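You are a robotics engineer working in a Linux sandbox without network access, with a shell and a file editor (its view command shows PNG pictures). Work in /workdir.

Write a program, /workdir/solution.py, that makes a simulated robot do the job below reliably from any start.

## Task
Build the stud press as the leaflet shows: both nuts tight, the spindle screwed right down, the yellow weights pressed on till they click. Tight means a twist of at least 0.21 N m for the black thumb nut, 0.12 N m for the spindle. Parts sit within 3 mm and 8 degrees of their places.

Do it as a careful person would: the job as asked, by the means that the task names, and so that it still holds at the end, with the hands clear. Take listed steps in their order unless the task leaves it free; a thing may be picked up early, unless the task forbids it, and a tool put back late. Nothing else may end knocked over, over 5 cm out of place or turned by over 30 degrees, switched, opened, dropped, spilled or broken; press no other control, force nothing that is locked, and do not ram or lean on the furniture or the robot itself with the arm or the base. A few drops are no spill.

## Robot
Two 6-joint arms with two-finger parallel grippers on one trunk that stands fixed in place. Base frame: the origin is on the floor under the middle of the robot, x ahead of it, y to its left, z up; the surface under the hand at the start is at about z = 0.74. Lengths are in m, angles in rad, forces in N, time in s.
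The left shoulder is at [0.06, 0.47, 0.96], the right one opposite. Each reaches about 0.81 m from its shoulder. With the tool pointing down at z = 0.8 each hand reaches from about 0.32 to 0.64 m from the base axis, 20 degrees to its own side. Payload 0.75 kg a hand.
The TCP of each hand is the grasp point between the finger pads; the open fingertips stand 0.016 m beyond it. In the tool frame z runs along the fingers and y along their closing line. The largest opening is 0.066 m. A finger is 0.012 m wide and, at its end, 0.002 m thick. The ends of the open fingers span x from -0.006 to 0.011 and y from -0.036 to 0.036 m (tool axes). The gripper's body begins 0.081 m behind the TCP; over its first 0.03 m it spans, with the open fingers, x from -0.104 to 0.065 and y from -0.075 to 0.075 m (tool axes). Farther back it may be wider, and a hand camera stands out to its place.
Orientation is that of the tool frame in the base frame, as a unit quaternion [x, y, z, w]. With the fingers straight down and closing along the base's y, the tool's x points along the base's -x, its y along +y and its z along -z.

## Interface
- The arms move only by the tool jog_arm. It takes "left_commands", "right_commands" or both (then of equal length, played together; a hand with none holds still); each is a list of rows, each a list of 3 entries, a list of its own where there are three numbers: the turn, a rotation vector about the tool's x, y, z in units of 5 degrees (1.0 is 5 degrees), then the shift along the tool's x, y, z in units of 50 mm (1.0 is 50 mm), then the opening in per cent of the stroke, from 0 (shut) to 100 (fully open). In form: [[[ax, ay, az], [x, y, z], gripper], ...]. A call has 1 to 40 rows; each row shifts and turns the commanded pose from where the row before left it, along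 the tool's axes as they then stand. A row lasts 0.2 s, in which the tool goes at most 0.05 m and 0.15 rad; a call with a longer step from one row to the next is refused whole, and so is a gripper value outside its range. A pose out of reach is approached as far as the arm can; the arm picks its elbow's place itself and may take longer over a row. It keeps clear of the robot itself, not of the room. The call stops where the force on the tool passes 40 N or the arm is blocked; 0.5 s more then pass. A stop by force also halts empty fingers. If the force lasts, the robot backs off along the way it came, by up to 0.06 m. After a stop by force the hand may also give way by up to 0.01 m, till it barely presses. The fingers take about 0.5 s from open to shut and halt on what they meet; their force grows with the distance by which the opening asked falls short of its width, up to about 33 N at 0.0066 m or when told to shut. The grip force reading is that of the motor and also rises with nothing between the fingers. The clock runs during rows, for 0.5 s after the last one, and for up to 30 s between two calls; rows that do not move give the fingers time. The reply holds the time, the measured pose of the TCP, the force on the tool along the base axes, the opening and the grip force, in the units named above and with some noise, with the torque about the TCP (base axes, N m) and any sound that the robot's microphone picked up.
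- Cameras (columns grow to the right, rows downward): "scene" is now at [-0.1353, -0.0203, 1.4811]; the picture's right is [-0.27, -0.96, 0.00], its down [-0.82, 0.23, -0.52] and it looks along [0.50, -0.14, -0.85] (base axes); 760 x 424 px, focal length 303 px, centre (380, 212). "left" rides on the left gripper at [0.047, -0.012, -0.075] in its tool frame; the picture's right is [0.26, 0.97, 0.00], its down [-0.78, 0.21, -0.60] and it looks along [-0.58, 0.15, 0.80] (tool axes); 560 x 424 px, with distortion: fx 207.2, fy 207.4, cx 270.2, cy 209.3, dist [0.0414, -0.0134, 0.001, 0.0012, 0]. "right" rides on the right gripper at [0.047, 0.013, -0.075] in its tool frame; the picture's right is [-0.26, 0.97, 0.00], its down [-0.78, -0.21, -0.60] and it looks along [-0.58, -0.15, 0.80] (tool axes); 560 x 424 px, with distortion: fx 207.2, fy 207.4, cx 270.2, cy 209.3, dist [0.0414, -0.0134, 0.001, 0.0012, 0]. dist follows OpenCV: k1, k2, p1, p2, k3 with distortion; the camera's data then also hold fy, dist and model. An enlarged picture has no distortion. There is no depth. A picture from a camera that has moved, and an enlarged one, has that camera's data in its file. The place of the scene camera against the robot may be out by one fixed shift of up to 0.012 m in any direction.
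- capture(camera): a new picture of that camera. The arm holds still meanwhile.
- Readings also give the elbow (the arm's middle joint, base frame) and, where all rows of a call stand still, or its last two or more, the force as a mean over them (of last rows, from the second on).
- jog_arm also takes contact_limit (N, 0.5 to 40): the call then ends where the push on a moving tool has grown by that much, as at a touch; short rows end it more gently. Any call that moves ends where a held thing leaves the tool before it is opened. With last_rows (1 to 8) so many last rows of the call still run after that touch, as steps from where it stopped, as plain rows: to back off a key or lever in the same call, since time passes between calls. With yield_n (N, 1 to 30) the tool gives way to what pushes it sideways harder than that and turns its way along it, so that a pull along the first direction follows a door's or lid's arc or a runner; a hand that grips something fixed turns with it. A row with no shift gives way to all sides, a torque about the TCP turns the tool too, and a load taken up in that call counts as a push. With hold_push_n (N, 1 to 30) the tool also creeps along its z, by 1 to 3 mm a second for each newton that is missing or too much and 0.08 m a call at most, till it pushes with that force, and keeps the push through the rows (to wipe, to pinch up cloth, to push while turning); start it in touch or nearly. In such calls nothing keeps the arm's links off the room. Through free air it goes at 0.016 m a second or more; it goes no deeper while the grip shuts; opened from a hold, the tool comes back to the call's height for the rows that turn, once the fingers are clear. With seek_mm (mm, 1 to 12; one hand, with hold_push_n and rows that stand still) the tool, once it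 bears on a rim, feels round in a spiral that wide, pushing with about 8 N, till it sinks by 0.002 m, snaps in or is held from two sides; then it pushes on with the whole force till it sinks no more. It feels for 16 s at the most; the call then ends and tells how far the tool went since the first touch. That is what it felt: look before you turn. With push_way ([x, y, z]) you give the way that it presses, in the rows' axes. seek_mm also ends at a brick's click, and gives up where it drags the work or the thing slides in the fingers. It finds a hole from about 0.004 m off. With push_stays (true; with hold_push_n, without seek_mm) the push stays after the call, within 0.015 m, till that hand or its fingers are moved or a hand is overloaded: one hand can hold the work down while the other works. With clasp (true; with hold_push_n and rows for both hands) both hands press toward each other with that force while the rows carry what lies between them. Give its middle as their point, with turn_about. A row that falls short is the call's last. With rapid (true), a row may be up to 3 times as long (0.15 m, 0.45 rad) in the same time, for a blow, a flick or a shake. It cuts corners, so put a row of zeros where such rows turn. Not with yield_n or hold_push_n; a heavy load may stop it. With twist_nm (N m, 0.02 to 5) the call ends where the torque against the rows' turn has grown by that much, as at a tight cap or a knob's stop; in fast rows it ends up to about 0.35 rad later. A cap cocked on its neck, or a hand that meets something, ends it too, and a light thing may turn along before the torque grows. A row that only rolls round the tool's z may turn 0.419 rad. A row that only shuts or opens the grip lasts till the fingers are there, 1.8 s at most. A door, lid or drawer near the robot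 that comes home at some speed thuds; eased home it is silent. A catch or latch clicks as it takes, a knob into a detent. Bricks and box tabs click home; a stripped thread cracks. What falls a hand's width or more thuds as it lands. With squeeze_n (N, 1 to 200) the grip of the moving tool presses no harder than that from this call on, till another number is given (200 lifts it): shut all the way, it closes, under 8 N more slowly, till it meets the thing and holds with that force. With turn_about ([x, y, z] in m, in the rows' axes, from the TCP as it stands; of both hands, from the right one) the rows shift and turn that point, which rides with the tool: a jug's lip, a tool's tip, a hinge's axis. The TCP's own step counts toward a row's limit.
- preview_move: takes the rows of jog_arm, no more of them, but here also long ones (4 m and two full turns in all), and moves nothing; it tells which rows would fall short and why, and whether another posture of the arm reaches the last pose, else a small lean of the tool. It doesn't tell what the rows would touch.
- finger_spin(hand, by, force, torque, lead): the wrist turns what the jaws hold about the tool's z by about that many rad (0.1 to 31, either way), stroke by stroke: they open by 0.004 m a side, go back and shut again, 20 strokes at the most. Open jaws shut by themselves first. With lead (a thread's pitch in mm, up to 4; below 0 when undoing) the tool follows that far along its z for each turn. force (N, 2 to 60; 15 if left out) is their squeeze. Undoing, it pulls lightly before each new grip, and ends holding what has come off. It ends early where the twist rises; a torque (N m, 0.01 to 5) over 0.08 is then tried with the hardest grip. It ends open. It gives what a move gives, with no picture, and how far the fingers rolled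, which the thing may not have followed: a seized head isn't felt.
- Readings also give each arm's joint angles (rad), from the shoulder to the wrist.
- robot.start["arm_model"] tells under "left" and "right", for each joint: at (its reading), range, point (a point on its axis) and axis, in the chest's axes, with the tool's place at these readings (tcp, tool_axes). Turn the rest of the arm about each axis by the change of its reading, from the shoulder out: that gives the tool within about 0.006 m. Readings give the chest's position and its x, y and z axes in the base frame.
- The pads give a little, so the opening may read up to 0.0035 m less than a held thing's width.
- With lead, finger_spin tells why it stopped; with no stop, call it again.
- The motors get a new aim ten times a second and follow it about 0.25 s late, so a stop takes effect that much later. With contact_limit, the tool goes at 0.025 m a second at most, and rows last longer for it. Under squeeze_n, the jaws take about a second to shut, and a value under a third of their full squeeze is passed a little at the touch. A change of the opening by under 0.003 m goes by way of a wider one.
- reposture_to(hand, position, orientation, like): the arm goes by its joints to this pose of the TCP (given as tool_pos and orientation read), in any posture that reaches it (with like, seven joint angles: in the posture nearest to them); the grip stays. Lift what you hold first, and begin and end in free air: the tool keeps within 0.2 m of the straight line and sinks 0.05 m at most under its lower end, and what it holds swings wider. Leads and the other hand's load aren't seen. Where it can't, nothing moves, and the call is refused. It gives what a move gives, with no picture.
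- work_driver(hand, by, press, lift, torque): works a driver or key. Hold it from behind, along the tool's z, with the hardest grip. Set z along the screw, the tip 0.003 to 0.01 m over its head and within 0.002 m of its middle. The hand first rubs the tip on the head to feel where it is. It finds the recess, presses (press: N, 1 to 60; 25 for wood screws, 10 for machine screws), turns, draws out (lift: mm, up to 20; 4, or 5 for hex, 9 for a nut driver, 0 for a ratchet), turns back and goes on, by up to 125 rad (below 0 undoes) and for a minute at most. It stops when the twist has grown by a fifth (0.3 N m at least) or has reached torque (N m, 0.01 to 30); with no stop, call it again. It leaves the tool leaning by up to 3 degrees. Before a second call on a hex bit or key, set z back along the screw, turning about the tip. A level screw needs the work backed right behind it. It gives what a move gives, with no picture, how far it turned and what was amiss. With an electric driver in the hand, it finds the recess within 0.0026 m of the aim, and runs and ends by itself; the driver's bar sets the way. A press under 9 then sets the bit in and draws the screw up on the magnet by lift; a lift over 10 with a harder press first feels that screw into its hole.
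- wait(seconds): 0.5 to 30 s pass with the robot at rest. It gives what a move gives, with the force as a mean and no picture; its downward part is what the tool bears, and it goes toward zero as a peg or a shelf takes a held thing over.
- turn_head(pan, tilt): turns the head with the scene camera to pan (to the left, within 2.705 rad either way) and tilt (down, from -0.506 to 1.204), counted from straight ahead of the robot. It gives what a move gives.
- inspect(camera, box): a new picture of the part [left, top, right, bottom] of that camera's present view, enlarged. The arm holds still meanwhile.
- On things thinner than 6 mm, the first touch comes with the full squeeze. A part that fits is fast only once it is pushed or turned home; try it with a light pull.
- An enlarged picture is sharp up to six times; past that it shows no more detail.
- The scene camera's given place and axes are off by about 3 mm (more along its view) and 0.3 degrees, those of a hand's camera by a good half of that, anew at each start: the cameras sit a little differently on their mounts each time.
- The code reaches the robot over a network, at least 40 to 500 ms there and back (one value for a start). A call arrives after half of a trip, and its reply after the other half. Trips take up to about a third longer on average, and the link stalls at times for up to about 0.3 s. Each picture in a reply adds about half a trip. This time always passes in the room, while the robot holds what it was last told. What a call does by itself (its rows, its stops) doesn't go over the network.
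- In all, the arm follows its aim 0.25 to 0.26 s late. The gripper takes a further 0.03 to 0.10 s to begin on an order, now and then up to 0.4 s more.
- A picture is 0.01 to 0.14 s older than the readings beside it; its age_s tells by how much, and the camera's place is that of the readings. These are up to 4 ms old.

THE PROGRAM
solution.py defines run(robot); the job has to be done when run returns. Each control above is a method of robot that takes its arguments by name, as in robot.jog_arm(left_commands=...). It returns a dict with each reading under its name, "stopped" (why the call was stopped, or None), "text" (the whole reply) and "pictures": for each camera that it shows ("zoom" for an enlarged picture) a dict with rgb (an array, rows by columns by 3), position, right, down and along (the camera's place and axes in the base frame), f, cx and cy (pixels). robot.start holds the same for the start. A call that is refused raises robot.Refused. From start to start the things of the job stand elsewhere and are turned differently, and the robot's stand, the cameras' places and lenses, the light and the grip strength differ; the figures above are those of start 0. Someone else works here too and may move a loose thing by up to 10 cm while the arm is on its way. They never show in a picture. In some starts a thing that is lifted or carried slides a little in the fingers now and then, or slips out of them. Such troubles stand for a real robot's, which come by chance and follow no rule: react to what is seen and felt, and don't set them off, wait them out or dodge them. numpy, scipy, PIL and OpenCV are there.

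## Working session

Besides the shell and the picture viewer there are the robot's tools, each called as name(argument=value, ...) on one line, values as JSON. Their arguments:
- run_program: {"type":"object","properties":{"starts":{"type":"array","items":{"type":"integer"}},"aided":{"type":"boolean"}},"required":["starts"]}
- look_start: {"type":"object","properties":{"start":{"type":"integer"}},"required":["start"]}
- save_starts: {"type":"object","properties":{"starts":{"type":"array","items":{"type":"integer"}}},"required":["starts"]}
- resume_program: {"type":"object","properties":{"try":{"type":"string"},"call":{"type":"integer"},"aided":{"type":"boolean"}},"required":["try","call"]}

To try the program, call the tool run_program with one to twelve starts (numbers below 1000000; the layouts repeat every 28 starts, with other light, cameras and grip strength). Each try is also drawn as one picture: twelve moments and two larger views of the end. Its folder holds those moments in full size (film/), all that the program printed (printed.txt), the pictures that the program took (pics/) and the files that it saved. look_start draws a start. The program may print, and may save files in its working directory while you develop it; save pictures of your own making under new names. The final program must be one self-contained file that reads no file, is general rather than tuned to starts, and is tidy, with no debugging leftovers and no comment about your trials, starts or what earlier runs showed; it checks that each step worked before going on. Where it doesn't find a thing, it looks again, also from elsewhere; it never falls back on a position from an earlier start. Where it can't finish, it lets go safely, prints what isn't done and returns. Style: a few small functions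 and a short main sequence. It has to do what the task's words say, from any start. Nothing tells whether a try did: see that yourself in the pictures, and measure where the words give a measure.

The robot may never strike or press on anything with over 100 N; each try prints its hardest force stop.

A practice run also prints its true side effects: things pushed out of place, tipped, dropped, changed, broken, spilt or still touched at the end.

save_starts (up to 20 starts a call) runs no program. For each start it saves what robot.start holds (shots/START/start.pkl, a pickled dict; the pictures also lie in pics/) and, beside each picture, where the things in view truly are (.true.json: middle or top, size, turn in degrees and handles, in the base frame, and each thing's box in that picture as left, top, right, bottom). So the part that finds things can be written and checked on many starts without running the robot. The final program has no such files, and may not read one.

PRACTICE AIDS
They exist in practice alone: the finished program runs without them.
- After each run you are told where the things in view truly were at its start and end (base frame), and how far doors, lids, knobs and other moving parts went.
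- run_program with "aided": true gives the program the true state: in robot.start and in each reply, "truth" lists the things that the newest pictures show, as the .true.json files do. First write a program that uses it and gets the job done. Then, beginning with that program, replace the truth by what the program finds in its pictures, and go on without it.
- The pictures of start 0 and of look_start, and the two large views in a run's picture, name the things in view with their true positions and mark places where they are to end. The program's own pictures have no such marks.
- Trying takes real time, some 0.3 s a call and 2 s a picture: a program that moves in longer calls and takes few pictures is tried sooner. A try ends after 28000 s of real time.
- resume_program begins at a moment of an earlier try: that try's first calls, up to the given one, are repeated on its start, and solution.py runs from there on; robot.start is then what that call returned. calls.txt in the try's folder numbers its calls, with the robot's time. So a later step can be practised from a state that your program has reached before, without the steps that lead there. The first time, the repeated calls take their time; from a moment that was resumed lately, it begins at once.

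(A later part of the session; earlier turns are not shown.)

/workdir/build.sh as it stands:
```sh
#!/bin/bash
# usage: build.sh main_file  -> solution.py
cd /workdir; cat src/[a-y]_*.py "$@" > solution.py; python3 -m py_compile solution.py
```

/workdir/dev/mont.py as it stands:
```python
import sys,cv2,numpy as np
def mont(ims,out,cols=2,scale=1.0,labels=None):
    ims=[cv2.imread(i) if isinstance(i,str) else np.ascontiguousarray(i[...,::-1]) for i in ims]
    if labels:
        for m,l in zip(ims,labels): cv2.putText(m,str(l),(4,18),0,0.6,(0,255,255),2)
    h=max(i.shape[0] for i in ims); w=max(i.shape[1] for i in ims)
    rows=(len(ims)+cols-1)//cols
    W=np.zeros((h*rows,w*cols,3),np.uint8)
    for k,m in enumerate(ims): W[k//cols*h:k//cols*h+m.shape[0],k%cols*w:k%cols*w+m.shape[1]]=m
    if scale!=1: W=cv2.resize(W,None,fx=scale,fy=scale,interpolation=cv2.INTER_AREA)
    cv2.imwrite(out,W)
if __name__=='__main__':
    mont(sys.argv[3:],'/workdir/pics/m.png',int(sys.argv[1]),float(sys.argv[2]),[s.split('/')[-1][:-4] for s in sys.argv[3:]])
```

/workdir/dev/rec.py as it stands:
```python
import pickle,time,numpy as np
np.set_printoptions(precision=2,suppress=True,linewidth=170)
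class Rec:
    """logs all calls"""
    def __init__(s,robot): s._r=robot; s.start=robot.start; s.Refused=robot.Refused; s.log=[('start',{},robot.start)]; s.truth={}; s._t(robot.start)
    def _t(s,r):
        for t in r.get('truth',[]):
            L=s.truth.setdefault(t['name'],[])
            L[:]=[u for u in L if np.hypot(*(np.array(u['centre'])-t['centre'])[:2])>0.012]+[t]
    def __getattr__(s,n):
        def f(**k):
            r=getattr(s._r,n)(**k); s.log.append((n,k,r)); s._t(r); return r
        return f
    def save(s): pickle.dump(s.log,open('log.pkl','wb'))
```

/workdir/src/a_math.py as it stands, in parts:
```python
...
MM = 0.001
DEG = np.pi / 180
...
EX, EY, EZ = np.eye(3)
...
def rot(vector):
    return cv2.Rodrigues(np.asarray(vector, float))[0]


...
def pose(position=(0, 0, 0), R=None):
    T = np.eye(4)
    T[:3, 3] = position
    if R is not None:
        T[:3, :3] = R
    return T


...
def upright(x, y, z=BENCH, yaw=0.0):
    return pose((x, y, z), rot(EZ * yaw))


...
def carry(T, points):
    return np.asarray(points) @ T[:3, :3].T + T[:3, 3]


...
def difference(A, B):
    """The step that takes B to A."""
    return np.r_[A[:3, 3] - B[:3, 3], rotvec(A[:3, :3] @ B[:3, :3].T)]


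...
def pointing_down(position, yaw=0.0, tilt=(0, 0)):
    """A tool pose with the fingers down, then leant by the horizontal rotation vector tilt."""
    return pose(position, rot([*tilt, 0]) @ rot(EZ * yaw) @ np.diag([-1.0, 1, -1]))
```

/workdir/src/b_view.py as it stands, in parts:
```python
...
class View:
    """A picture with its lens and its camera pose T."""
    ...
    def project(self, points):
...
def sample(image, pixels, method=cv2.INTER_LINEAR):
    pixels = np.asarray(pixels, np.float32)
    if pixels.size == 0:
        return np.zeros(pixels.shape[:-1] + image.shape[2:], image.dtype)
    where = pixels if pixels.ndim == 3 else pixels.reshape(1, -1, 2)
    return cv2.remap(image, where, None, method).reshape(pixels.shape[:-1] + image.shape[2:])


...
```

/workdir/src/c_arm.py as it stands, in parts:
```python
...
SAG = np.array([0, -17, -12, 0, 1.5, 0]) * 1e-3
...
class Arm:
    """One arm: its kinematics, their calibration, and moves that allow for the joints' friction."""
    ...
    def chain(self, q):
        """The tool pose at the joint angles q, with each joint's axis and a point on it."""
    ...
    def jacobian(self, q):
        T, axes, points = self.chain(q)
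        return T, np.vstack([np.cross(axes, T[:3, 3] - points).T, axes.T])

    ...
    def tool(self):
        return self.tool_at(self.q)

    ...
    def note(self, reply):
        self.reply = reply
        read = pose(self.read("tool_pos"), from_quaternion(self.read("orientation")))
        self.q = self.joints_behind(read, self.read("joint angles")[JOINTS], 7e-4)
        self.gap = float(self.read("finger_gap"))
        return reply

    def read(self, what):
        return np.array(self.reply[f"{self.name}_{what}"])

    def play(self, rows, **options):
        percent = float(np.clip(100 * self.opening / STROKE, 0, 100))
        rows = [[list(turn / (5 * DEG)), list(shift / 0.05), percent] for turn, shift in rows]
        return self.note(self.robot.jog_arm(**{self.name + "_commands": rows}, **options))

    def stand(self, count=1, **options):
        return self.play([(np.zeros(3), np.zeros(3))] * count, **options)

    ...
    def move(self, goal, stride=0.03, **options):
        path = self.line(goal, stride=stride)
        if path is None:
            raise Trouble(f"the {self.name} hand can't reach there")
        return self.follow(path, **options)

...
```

View /workdir/pics/m.png

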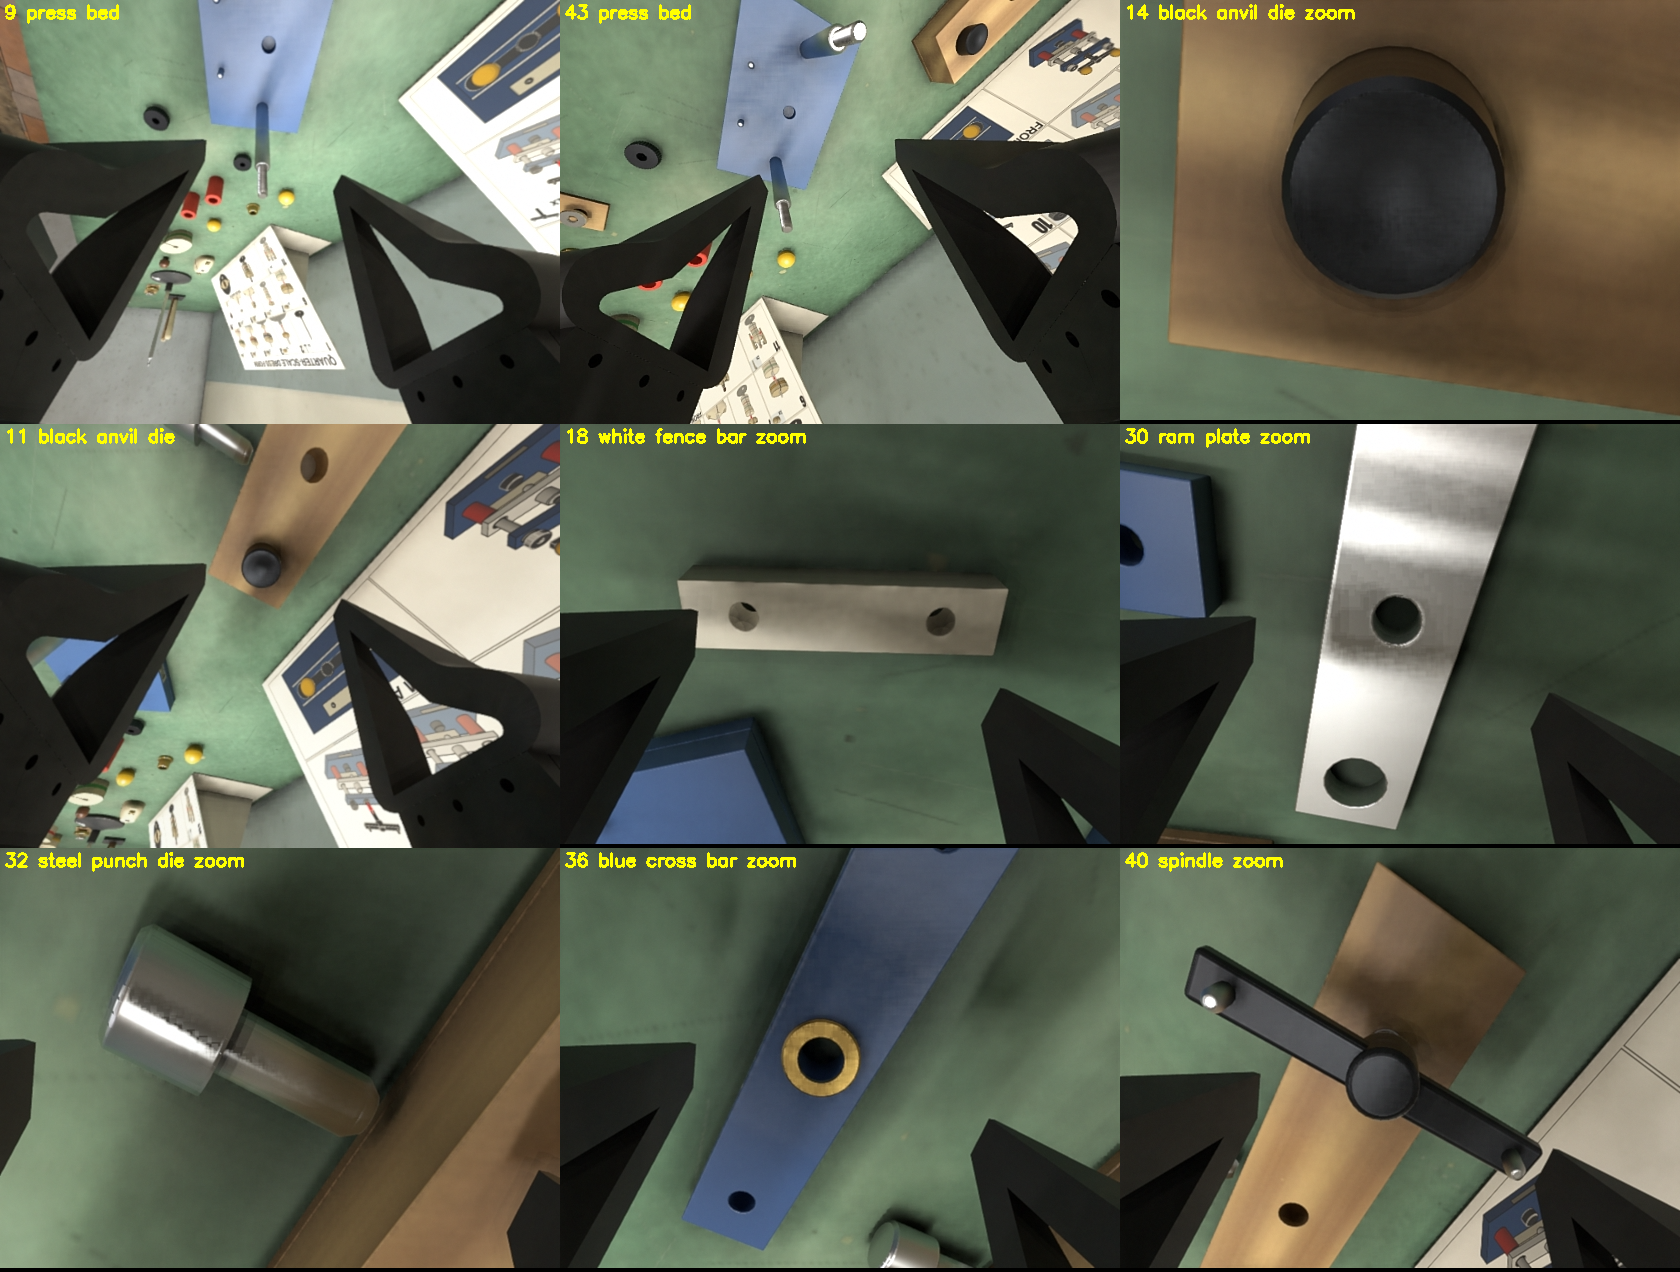

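View /workdir/pics/leaf1.png

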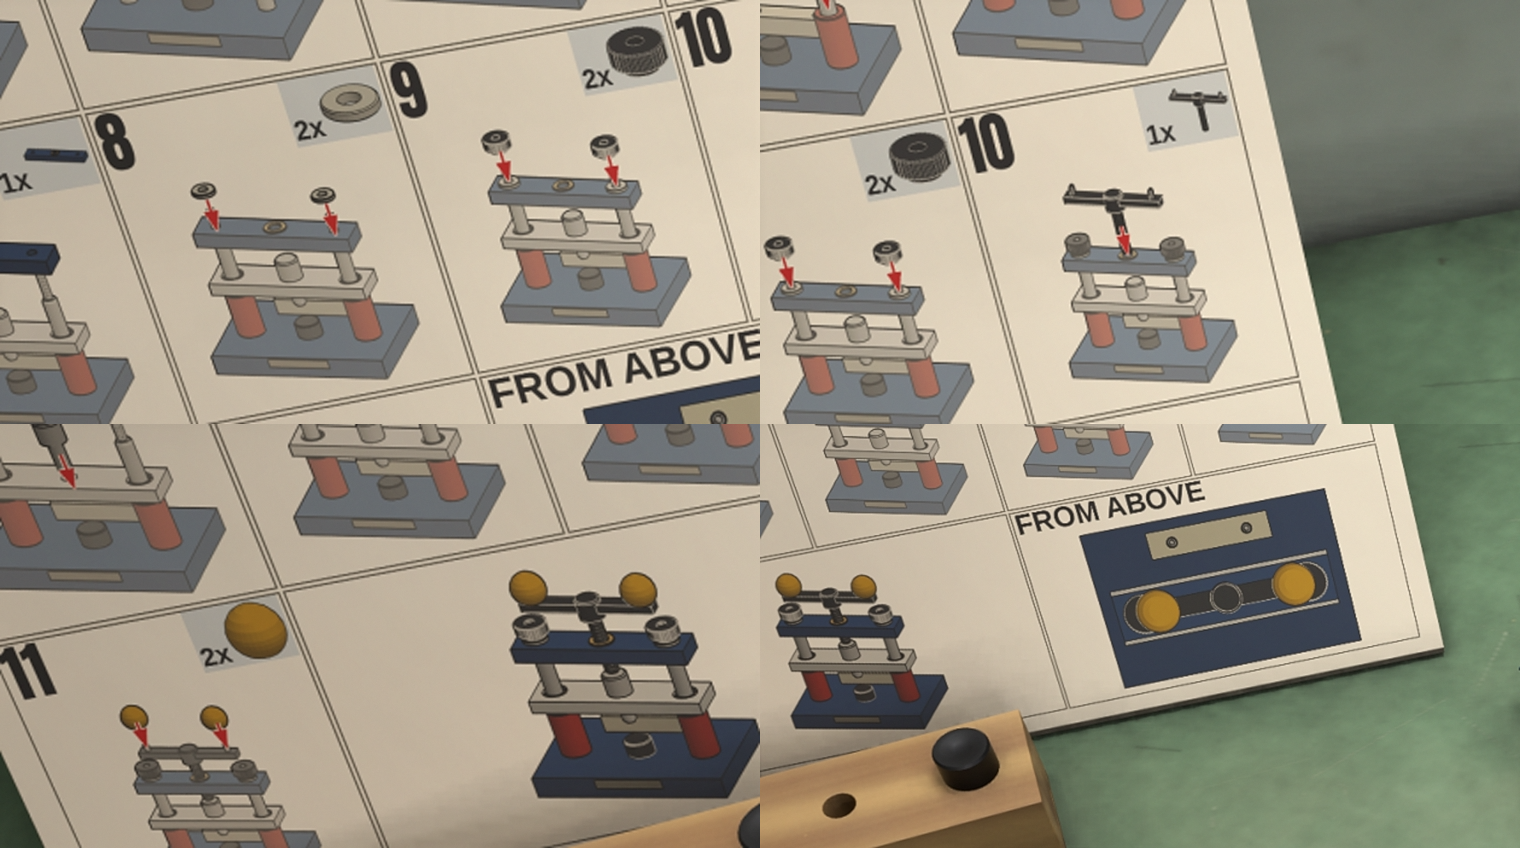

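```bash
cd /workdir && cat > dev/lib.py <<'E'
import sys,glob,pickle,time; sys.path.insert(0,'/workdir/dev'); sys.path.insert(0,'/workdir')
import numpy as np
np.set_printoptions(precision=2,suppress=True,linewidth=170)
_src=''.join(open(f).read() for f in sorted(glob.glob('/workdir/src/[a-y]_*.py')))
open('/tmp/_core.py','w').write(_src)
exec(compile(_src,'/tmp/_core.py','exec'),globals())
from mont import mont
def asview(d):
    v=View.__new__(View); v.__dict__.update(d); return v
def rect(v,T,w,h,s,grid=10):
    """plane z=0 of T, w x h mm, s px/mm"""
    xs=(np.arange(int(w*s))-w*s/2)/s*MM; ys=-(np.arange(int(h*s))-h*s/2)/s*MM
    X,Y=np.meshgrid(xs,ys); P=carry(T,np.dstack([X,Y,0*X]))
    im=sample(v.rgb,v.project(P),cv2.INTER_CUBIC).copy()
    im=(255*(im/255.)**0.7).astype(np.uint8)
    if grid:
        for x in range(-int(w/2/grid)*grid,int(w/2)+1,grid):
            for y in range(-int(h/2/grid)*grid,int(h/2)+1,grid):
                cv2.drawMarker(im,(int(w*s/2+x*s),int(h*s/2-y*s)),(255,0,0) if x and y else (255,255,0),cv2.MARKER_CROSS,5,1)
    return im
E
cat > /tmp/m1.py <<'E'
from lib import *
V,Tr=pickle.load(open('runs/009_start13/views.pkl','rb')); V=[asview(v) for n,v in V]
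def P(n,z,k=0): t=Tr[n][k]; return upright(*t['centre'][:2],z,t['yaw']*DEG)
ims=[rect(V[18],P('white fence bar',.756),160,50,5),rect(V[16],P('white fence bar',.756),160,50,5),
rect(V[30],P('ram plate',.752,2),160,50,5),rect(V[28],P('ram plate',.752,2),160,50,5),
rect(V[36],P('blue cross bar',.756),160,50,5),rect(V[38],P('blue cross bar',.756),160,50,5),
rect(V[40],P('spindle',.816),160,50,5),rect(V[42],P('spindle',.816),160,50,5),
rect(V[40],P('spindle',.828),160,50,5),rect(V[42],P('spindle',.828),160,50,5)]
mont(ims,'pics/m.png',2)
E
PYTHONPATH=dev python3 /tmp/m1.py
```

```text
Traceback (most recent call last):
  File "/tmp/m1.py", line 1, in <module>
    from lib import *
  File "/workdir/dev/lib.py", line 6, in <module>
    exec(compile(_src,'/tmp/_core.py','exec'),globals())
    ~~~~^^^^^^^^^^^^^^^^^^^^^^^^^^^^^^^^^^^^^^^^^^^^^^^^
  File "/tmp/_core.py", line 9, in <module>
    import cv2
ModuleNotFoundError: No module named 'cv2'
```

View /workdir/pics/m.png

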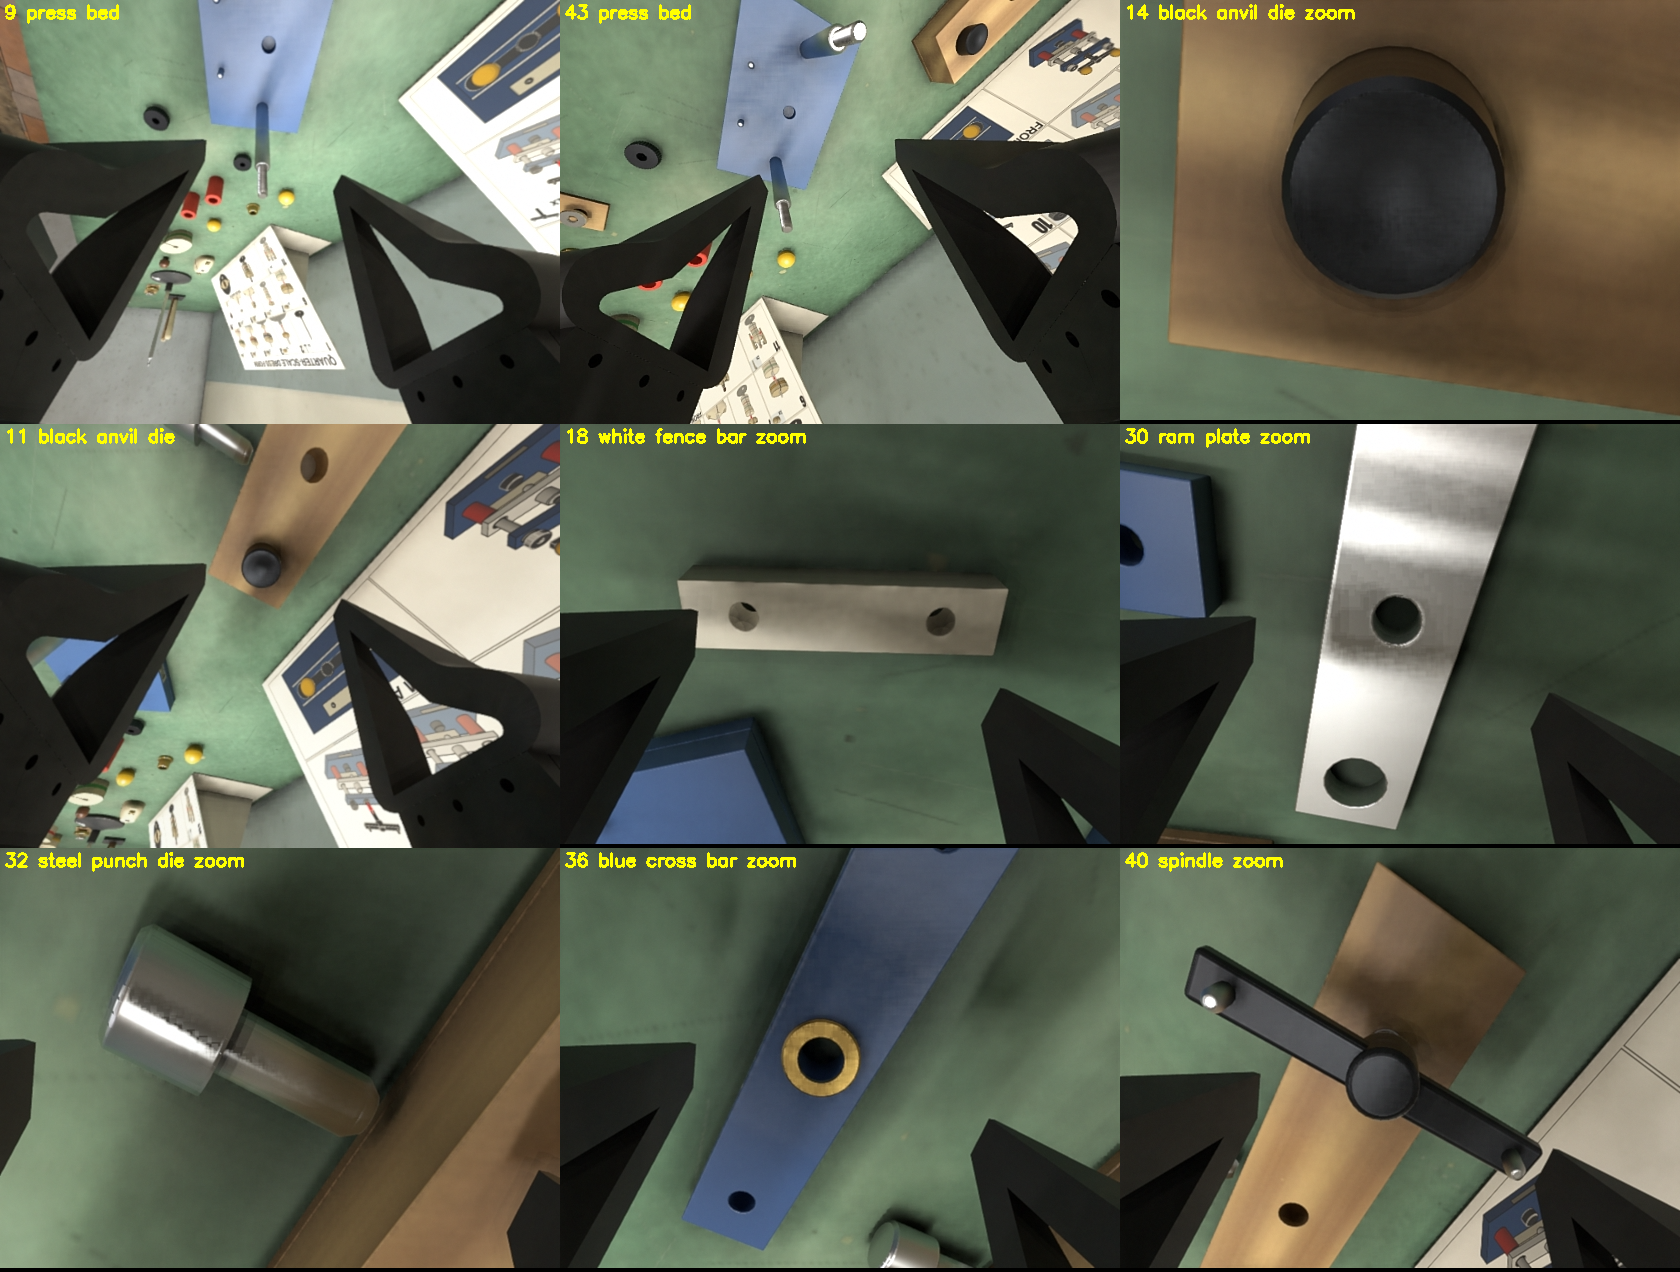

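```bash
cd /workdir && echo $PYTHONPATH; cat > py <<'E'
#!/bin/bash
cd /workdir; PYTHONPATH=/workdir/dev:$PYTHONPATH exec python3 "$@"
E
chmod +x py; ./py /tmp/m1.py && echo ok
```

```text
ok
```

View /workdir/pics/m.png

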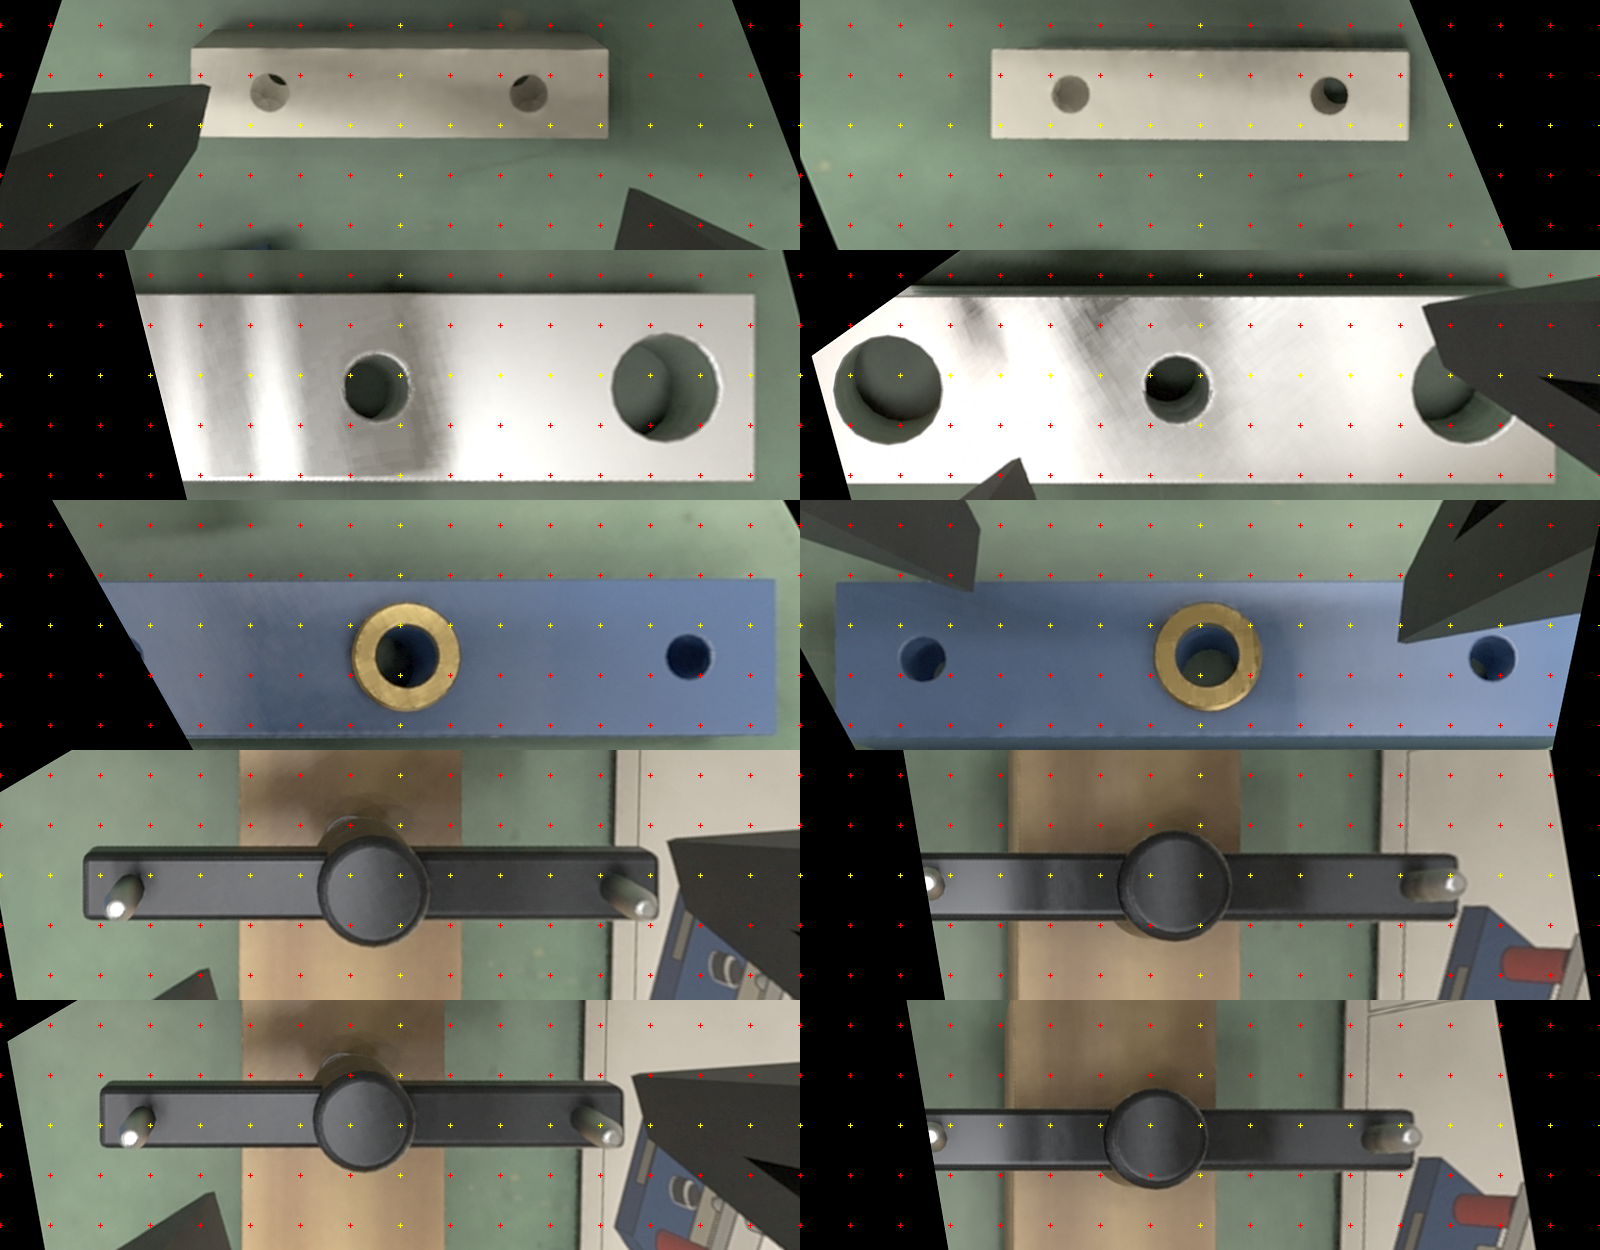

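```bash
cd /workdir && cat > /tmp/m1.py <<'E'
from lib import *
V,Tr=pickle.load(open('runs/009_start13/views.pkl','rb')); V=[asview(v) for n,v in V]
def P(n,z,k=0): t=Tr[n][k]; return upright(*(np.array(t['centre'][:2])+[-.006,0]),z,0)
ims=[rect(V[i],P(n,z,k),50,50,8,5) for i,n,z,k in [(46,'red rubber spring',.785,0),(48,'red rubber spring',.785,0),(54,'brass guide bush',.757,0),(56,'brass guide bush',.743,0),
(62,'thick washer',.757,0),(68,'thick washer',.757,1),(70,'black thumb nut',.754,0),(76,'black thumb nut',.754,1),(78,'yellow fly weight',.751,0),(80,'yellow fly weight',.751,0),(12,'black anvil die',.796,0),(34,'steel punch die',.751,0)]]
mont(ims,'pics/m.png',4)
E
./py /tmp/m1.py
```

```text
(no output)
```

View /workdir/pics/m.png

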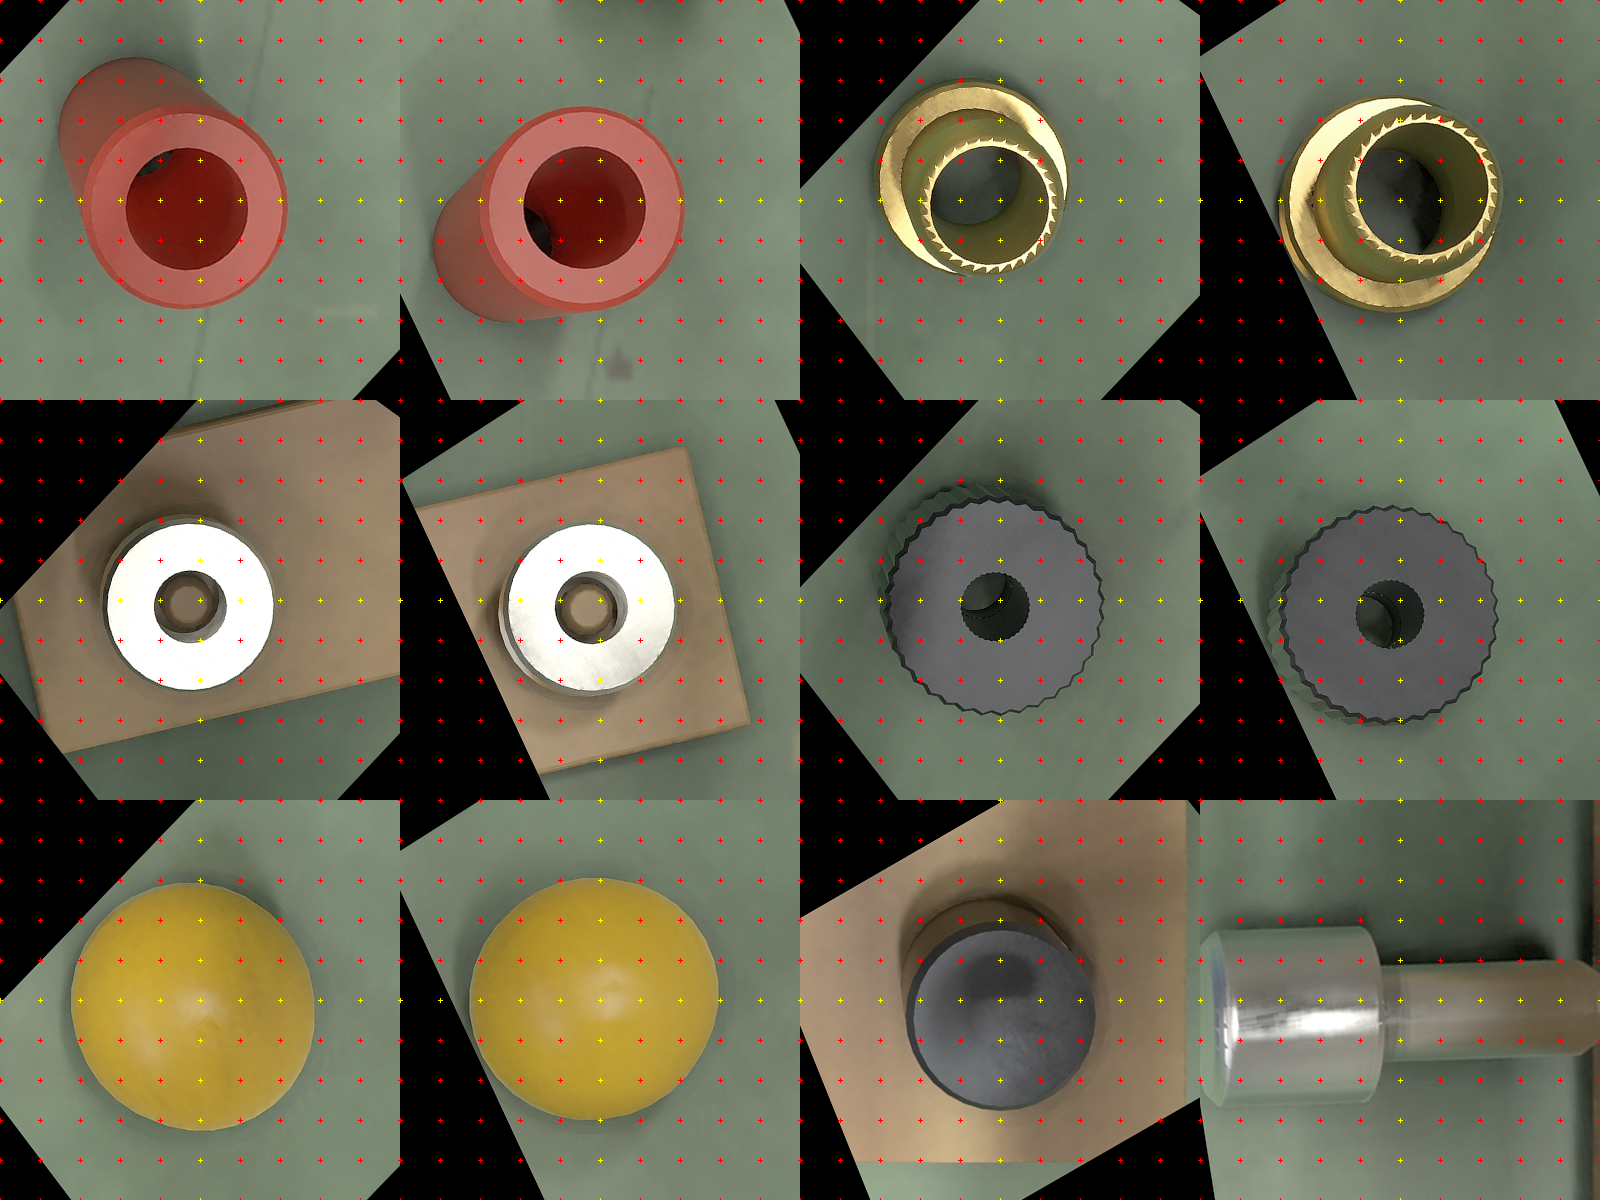

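```bash
cd /workdir && cat > /tmp/s1.py <<'E'
from lib import *
log=pickle.load(open('runs/009_start13/log.pkl','rb'))
class R: start=log[0][2]
arms={n:Arm(R,n) for n in('left','right')}
cmd={n:None for n in arms}
def ik(a,T,q):
    for _ in range(20):
        now,J=a.jacobian(q); q=q+np.linalg.solve(J,difference(T,now))
    return q
out=[]
for k,(n,kw,r) in enumerate(log):
    if n!='jog_arm': continue
    nm='left' if 'left_commands' in kw else 'right'; a=arms[nm]
    if cmd[nm] is None: cmd[nm]=a.chain(a.q+SAG)[0]
    q0=a.q.copy(); c0=ik(a,cmd[nm],q0)
    T=cmd[nm]
    for t,s,g in kw[nm+'_commands']:
        T=T@pose(np.array(s)*.05,rot(np.array(t)*5*DEG))
    cmd[nm]=T; a.note(r); c1=ik(a,T,a.q)
    out.append((k,nm,len(kw[nm+'_commands']),(c1-c0)*1e3,(a.q-q0)*1e3,(c1-a.q)*1e3))
np.set_printoptions(precision=1,suppress=True,linewidth=200,formatter={'float':lambda x:f'{x:6.1f}'})
for k,nm,n,dc,dq,lag in out[int(sys.argv[1]):int(sys.argv[2])]: print(k,nm[0],f'{n:2d}',np.clip(dc,-999,999),np.clip(dq,-999,999),lag)
E
./py /tmp/s1.py 18 80
```

```text
42 l 13 [ 948.1  964.3 -477.5  -16.4 -785.8 -457.3] [ 929.4  959.3 -464.8  -15.8 -785.3 -465.6] [   5.4   -5.1  -32.0    4.1    4.8   -4.9]
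43 l  3 [   4.7  215.6 -327.4  -20.7  112.1   25.8] [   3.9  218.4 -330.0  -15.8  111.8   15.6] [   6.2   -7.8  -29.4   -0.7    5.2    5.3]
45 l  3 [ -12.9 -247.1  350.4   -3.8 -118.1  -14.1] [   0.1 -213.9  316.6   -6.0 -108.3   -3.2] [  -6.7  -41.0    4.4    1.4   -4.6   -5.6]
46 l 11 [   5.5   -8.3    9.7    7.1   -0.3  999.0] [  -0.1  -14.7   21.5    6.1   -7.5  999.0] [  -1.1  -34.6   -7.4    2.4    2.6   10.2]
47 l  3 [  -0.4  249.2 -353.4   -9.8  115.7    4.0] [  -1.5  222.6 -332.2   -3.3  114.3    5.2] [  -0.1   -8.1  -28.6   -4.1    3.9    9.1]
48 l  1 [   5.5    3.7   -1.5   -1.3  -12.2   -6.4] [  -0.0    8.5  -13.4   -5.8   -3.6    1.9] [   5.5  -13.0  -16.8    0.4   -4.6    0.8]
49 l  1 [   1.6  -27.1   30.3   10.2   -2.0   -5.1] [   0.9    0.5   17.1    6.9   -4.0    0.6] [   6.2  -40.6   -3.6    3.7   -2.6   -4.8]
50 l  1 [   0.7   -5.5  -23.6   -7.9    8.4   -2.8] [   0.4   -5.2   -5.3   -3.1    5.5   -5.9] [   6.4  -40.9  -21.9   -1.1    0.3   -1.8]
51 l  1 [  -8.1   12.1    9.8    7.3   -9.9   13.5] [  -0.1   -0.4   -0.5    6.9   -7.1    3.3] [  -1.6  -28.4  -11.5   -0.7   -2.6    8.5]
52 l  1 [  -0.1   -0.4   -0.5  -10.3   11.0  -12.5] [   0.2   -0.4    0.3   -9.1   -0.3   -0.3] [  -1.9  -28.4  -12.3   -1.8    8.7   -3.7]
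53 l  1 [   0.2   -0.4    0.3    9.5    4.4   -0.7] [  -0.3   -0.0    1.2    8.9    5.0   -1.9] [  -1.4  -28.7  -13.3   -1.3    8.1   -2.5]
54 l  1 [  -0.3   -0.0    1.3  -10.0   -8.6   12.0] [   0.3   -0.5   -0.0   -6.4    2.4    3.2] [  -2.0  -28.3  -12.0   -4.9   -2.8    6.3]
56 l  2 [   8.0 -228.0  323.9   -0.8 -102.2    2.1] [   1.6 -219.2  312.1   -5.4 -101.4    6.5] [   4.4  -37.0   -0.2   -0.3   -3.7    1.9]
57 l 15 [-369.2  243.9 -403.1    9.5  474.1 -999.0] [-361.8  215.7 -378.2    6.8  463.9 -999.0] [  -3.0   -8.8  -25.2    2.4    6.6   -5.6]
58 l  4 [  16.4  107.4  207.0  -10.2 -300.0   15.4] [   5.4  111.5  182.2   -8.9 -290.5    5.4] [   8.0  -12.9   -0.4    1.1   -2.9    4.4]
59 l  1 [  -6.6  -12.0  -10.0    7.8   10.2    0.6] [   0.5    0.4    2.0    2.5    4.5   -0.2] [   0.9  -25.3  -12.4    6.4    2.7    5.2]
60 l  1 [  -6.4  -13.9   14.2    2.0  -13.9  -13.0] [  -0.4    0.2   -0.5    2.5   -8.1   -1.7] [  -5.1  -39.4    2.4    5.9   -3.0   -6.1]
61 l  1 [  -1.0   -4.3    4.2   -3.6    7.2   11.8] [  -1.1   -1.4    7.5    0.4    0.7   -0.5] [  -5.0  -42.3   -0.9    1.9    3.5    6.2]
62 l  1 [   6.5   -2.9  -21.8   -2.6   -3.0    1.2] [   0.3   -5.5   -6.2   -0.9   -0.1    0.2] [   1.1  -39.7  -16.4    0.2    0.6    7.2]
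63 l  1 [   0.1   24.8   21.6    2.6   -0.1    0.9] [  -0.2    0.4    8.1    0.5   -2.0    4.1] [   1.4  -15.3   -3.0    2.3    2.6    4.1]
64 l  1 [   0.0  -12.4   -9.9   -2.9   -9.6  -13.9] [  -0.4    0.1   -1.5   -1.8   -2.9   -4.6] [   1.8  -27.9  -11.4    1.1   -4.2   -5.3]
65 l  1 [  -0.4    0.1   -1.5    7.7    4.1    6.6] [   0.1    0.2   -1.0    1.0   -5.7   -3.1] [   1.3  -27.9  -11.9    7.8    5.5    4.4]
68 l  4 [ -10.2 -121.4 -188.4    4.0  298.7    2.6] [  -2.9 -106.4 -186.4    7.6  305.2   -1.6] [  -5.9  -42.9  -14.0    4.2   -1.0    8.5]
69 l 11 [   6.5    0.1   19.4   -7.4   -8.8  999.0] [  -0.6   -4.5   11.9   -2.2   -5.8  999.0] [   1.1  -38.3   -6.4   -1.0   -4.0   14.6]
70 l  4 [   6.2  131.6  176.8    3.8 -290.9    5.5] [  -0.6  109.8  163.2    1.2 -286.8   17.8] [   7.9  -16.5    7.2    1.5   -8.1    2.3]
71 l  1 [   1.3  -23.9   16.5   -2.5   -5.6  -23.1] [   2.0    1.2   21.4   -2.7  -12.2  -20.4] [   7.2  -41.6    2.3    1.7   -1.5   -0.4]
72 l  1 [ -12.8   -3.0  -23.1    7.5   12.9   19.5] [  -0.5   -1.0   -9.3    7.2   15.4    9.5] [  -5.1  -43.7  -11.5    2.0   -4.1    9.5]
73 l  1 [   5.7   15.4    9.6  -11.3   -9.3   -6.4] [  -1.3    0.1    2.4   -7.1  -15.5   -2.2] [   1.9  -28.4   -4.2   -2.3    2.1    5.3]
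74 l  1 [  -1.3    0.1    2.4   10.9   14.8   -8.6] [   0.1   -0.1    1.4    0.9   13.6   -1.4] [   0.5  -28.3   -3.2    7.7    3.2   -1.9]
75 l  1 [   6.8  -12.2   10.3    0.9  -13.4   13.2] [   0.5   -0.1    8.4    6.0   -8.0    1.4] [   6.8  -40.3   -1.3    2.6   -2.1    9.8]
76 l  1 [   0.6   -1.9  -26.2  -10.7    7.5    1.0] [  -0.2   -0.7  -11.6   -6.1    3.7    2.5] [   7.7  -41.5  -15.9   -1.9    1.7    8.3]
77 l  1 [  -7.0   13.3   10.0    9.2    2.5  -14.6] [  -0.1   -0.7   -0.7    3.0    6.7   -6.4] [   0.7  -27.5   -5.3    4.3   -2.5    0.1]
80 l  4 [   7.3 -119.4 -191.6   -9.9  285.4   19.0] [   2.0 -108.3 -175.2   -5.4  277.8    7.2] [   5.9  -38.6  -21.7   -0.2    5.0   11.9]
81 l 11 [ 482.5 -266.6  439.8   -1.7 -160.9 -728.3] [ 481.3 -274.2  422.2   -0.2 -153.7 -714.7] [   7.1  -31.0   -4.0   -1.8   -2.2   -1.6]
82 l  6 [ -14.4  251.4  196.2   -0.7 -419.3   -4.8] [  -3.5  226.2  196.9   -3.5 -419.7   -5.6] [  -3.8   -5.8   -4.8    1.0   -1.8   -0.8]
83 l  1 [  13.8    3.1  -10.2    3.4    3.3    6.6] [   2.1    7.7   -0.6    0.5    2.4    3.7] [   7.8  -10.3  -14.3    3.9   -0.9    2.1]
84 l  1 [  -6.8  -26.9    0.1    2.8   -3.1   -5.0] [   1.4   -0.4   -1.2    5.0   -0.4   -3.7] [  -0.4  -36.9  -13.0    1.7   -3.5    0.8]
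85 l  1 [  -5.5   -4.3    8.6   -7.6   -2.2    6.5] [  -3.2  -10.0    3.4   -1.6  -11.8   -2.0] [  -2.7  -31.2   -7.9   -4.3    6.1    9.3]
86 l  1 [  13.3   27.9  -20.2    2.7   16.1    4.9] [   3.1    4.1   -4.4   -3.7   10.5    7.5] [   7.5   -7.4  -23.7    2.2   11.7    6.8]
87 l  1 [ -13.7    1.4   21.4    3.2   -7.4  -15.9] [  -1.1    2.4    3.5    3.9   -0.5   -7.9] [  -5.1   -8.4   -5.7    1.4    4.8   -1.2]
88 l  1 [   6.1  -11.8  -10.2   -8.1   -2.2   15.9] [  -1.2    0.4   -0.2   -2.4   -3.3    2.5] [   2.2  -20.7  -15.7   -4.4    5.8   12.1]
89 l  1 [  -1.2    0.4   -0.2    8.8    7.2  -12.2] [   0.1   -0.2    0.3    0.3   10.5    1.7] [   0.9  -20.0  -16.2    4.2    2.6   -1.8]
92 l  5 [   0.9 -241.5 -189.2   -5.6  405.2    7.7] [   1.8 -228.7 -185.4   -1.6  405.1   -2.8] [   0.1  -32.8  -19.9    0.1    2.6    8.8]
93 l 11 [  -5.8   24.0   -0.6    3.6    1.6  999.0] [  -1.7    0.9   -2.1    1.9    5.1  999.0] [  -4.0   -9.8  -18.4    1.8   -0.8   11.6]
94 l  5 [  -0.3  230.7  204.1    0.6 -424.7   -5.7] [  -1.9  227.0  188.5   -1.0 -420.4    3.3] [  -2.3   -6.0   -2.9    3.5   -5.1    2.6]
95 l  1 [   6.5  -12.0   -9.9    5.3    9.6   -8.2] [  -0.3    1.3    0.3    6.0    3.6   -4.1] [   4.5  -19.4  -13.1    2.8    0.8   -1.5]
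98 l  5 [   0.2 -237.8 -195.0   -8.0  412.3    0.2] [   2.5 -226.0 -190.2   -3.2  415.0   -9.3] [   2.1  -31.2  -17.9   -2.0   -1.9    8.0]
99 l 20 [-936.4 -574.9  714.9    1.9 -121.2 -999.0] [-932.0 -583.6  694.0   -3.4 -123.6 -999.0] [  -2.3  -22.5    3.0    3.3    0.5   -0.6]
100 l  6 [  10.1  436.2  209.1    2.5 -622.6   -5.2] [  -0.5  418.3  207.0   -3.7 -616.5   -3.3] [   8.3   -4.6    5.2    9.4   -5.7   -2.5]
101 l  1 [  -0.0  -31.5    6.2    5.9   11.0   12.6] [   0.5  -13.1    6.8    9.9    3.4   -2.2] [   7.8  -23.0    4.7    5.4    2.0   12.3]
102 l  1 [  -0.1   26.3  -10.5  -14.5    0.8    2.9] [   0.3   10.0    0.6  -13.9    3.5   14.4] [   7.4   -6.6   -6.5    4.8   -0.8    0.8]
103 l  1 [  -0.2  -28.5   -8.4   10.5   -8.9  -22.6] [   2.6   -8.5   -9.1    2.3   -2.1   -9.8] [   4.7  -26.5   -5.8   13.0   -7.5  -12.0]
104 l  1 [  -5.3   25.4   26.5    2.5    2.4   -1.6] [  -0.4    7.4   14.9   11.4   -7.6  -20.4] [  -0.3   -8.6    5.8    4.2    2.5    6.8]
105 l  1 [  -2.9  -27.5  -25.3  -15.7    7.5   30.8] [  -0.3  -10.0   -8.9  -11.7   10.0   29.7] [  -2.8  -26.2  -10.5    0.2    0.0    8.0]
106 l  1 [  -2.1   27.8   20.5    8.8   -9.8  -22.2] [  -0.7    9.2    9.0   -2.1  -15.5    2.4] [  -4.2   -7.6    1.0   11.0    5.7  -16.6]
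107 l  1 [  -1.6  -26.0  -25.8    4.6   19.1  -12.9] [  -4.3   -5.3  -15.5   10.7   20.4  -32.2] [  -1.5  -28.4   -9.3    4.9    4.4    2.7]
110 l  6 [  -0.5 -394.5 -216.7   -0.1  610.3   23.8] [   1.6 -398.3 -205.7    1.0  603.8   21.0] [  -3.6  -24.5  -20.4    3.8   10.9    5.4]
111 l 11 [   5.6   28.8   -8.3    0.9    2.0  999.0] [   0.9   11.0  -13.1   -2.6    9.1  999.0] [   1.1   -6.8  -15.6    7.3    3.7   13.2]
112 l  6 [  -4.5  389.1  250.4    0.9 -633.9    7.4] [  -1.7  387.0  232.5    0.3 -628.3   20.9] [  -1.7   -4.7    2.4    7.9   -1.9   -0.3]
113 l  1 [   6.5  -12.1  -10.0    5.5    8.6  -27.0] [  -1.1    3.1   -0.1   11.6    3.5  -33.6] [   5.9  -19.8   -7.5    1.8    3.2    6.2]
114 l  1 [   6.3  -11.1   -0.5  -14.3   -3.0   31.8] [   0.7   -7.2   -0.8  -14.3   -0.2   27.5] [  11.6  -23.7   -7.2    1.9    0.5   10.5]
115 l  1 [   1.2   25.6    0.0   12.0    2.8  -18.7] [   4.3   10.2   -0.2    7.7    0.5   -6.6] [   8.5   -8.3   -6.9    6.1    2.8   -1.6]
```

```bash
cd /workdir && cat > dev/x2.py <<'E'


import sys,os,time,pickle; sys.path.insert(0,'/workdir/dev')
from rec import Rec
def run(robot):
    robot=Rec(robot)
    arms=[Arm(robot,'left'),Arm(robot,'right')]
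    np.set_printoptions(formatter={'float':lambda x:f'{x:6.1f}'})
    for a in arms[::-1]:
        T=pointing_down((0.24,a.side*0.47,1.10))
        robot.reposture_to(hand=a.name,position=list(T[:3,3]),orientation=[0,1,0,0]); a.stand()
    a=arms[0]; rng=np.random.default_rng(0); f=open('out.txt','w')
    a.move(pointing_down((0.40,0.1,0.97))); Z=np.zeros(3)
    for k in range(8):
        q=a.q; s=rng.normal(size=3)*.004; t=rng.normal(size=3)*.02
        a.play([(t,s)]); L=[a.q-q]; q=a.q
        for j in range(3): a.stand(); L.append(a.q-q); q=a.q
        print(*[l*1e3 for l in L],file=f)
    for still in (0,2):
      for k in range(8):
        a.play([(Z,-EZ*.02)]); a.play([(Z,EZ*.02)]+[(Z,Z)]*still); print(still,a.q*1e3,a.tool[:3,3]*1e3,file=f)
    for k in range(8):
        a.play([(Z,-EZ*.02)]); a.play([(Z,EZ*.002)]*10); print('slow',a.q*1e3,a.tool[:3,3]*1e3,file=f)
    for k in range(12):
        a.play([(Z,EZ*.002)]); print('step',a.q*1e3,a.tool[:3,3]*1e3,file=f)
    f.close(); robot.save()
E
./build.sh dev/x2.py
```

```text
(no output)
```

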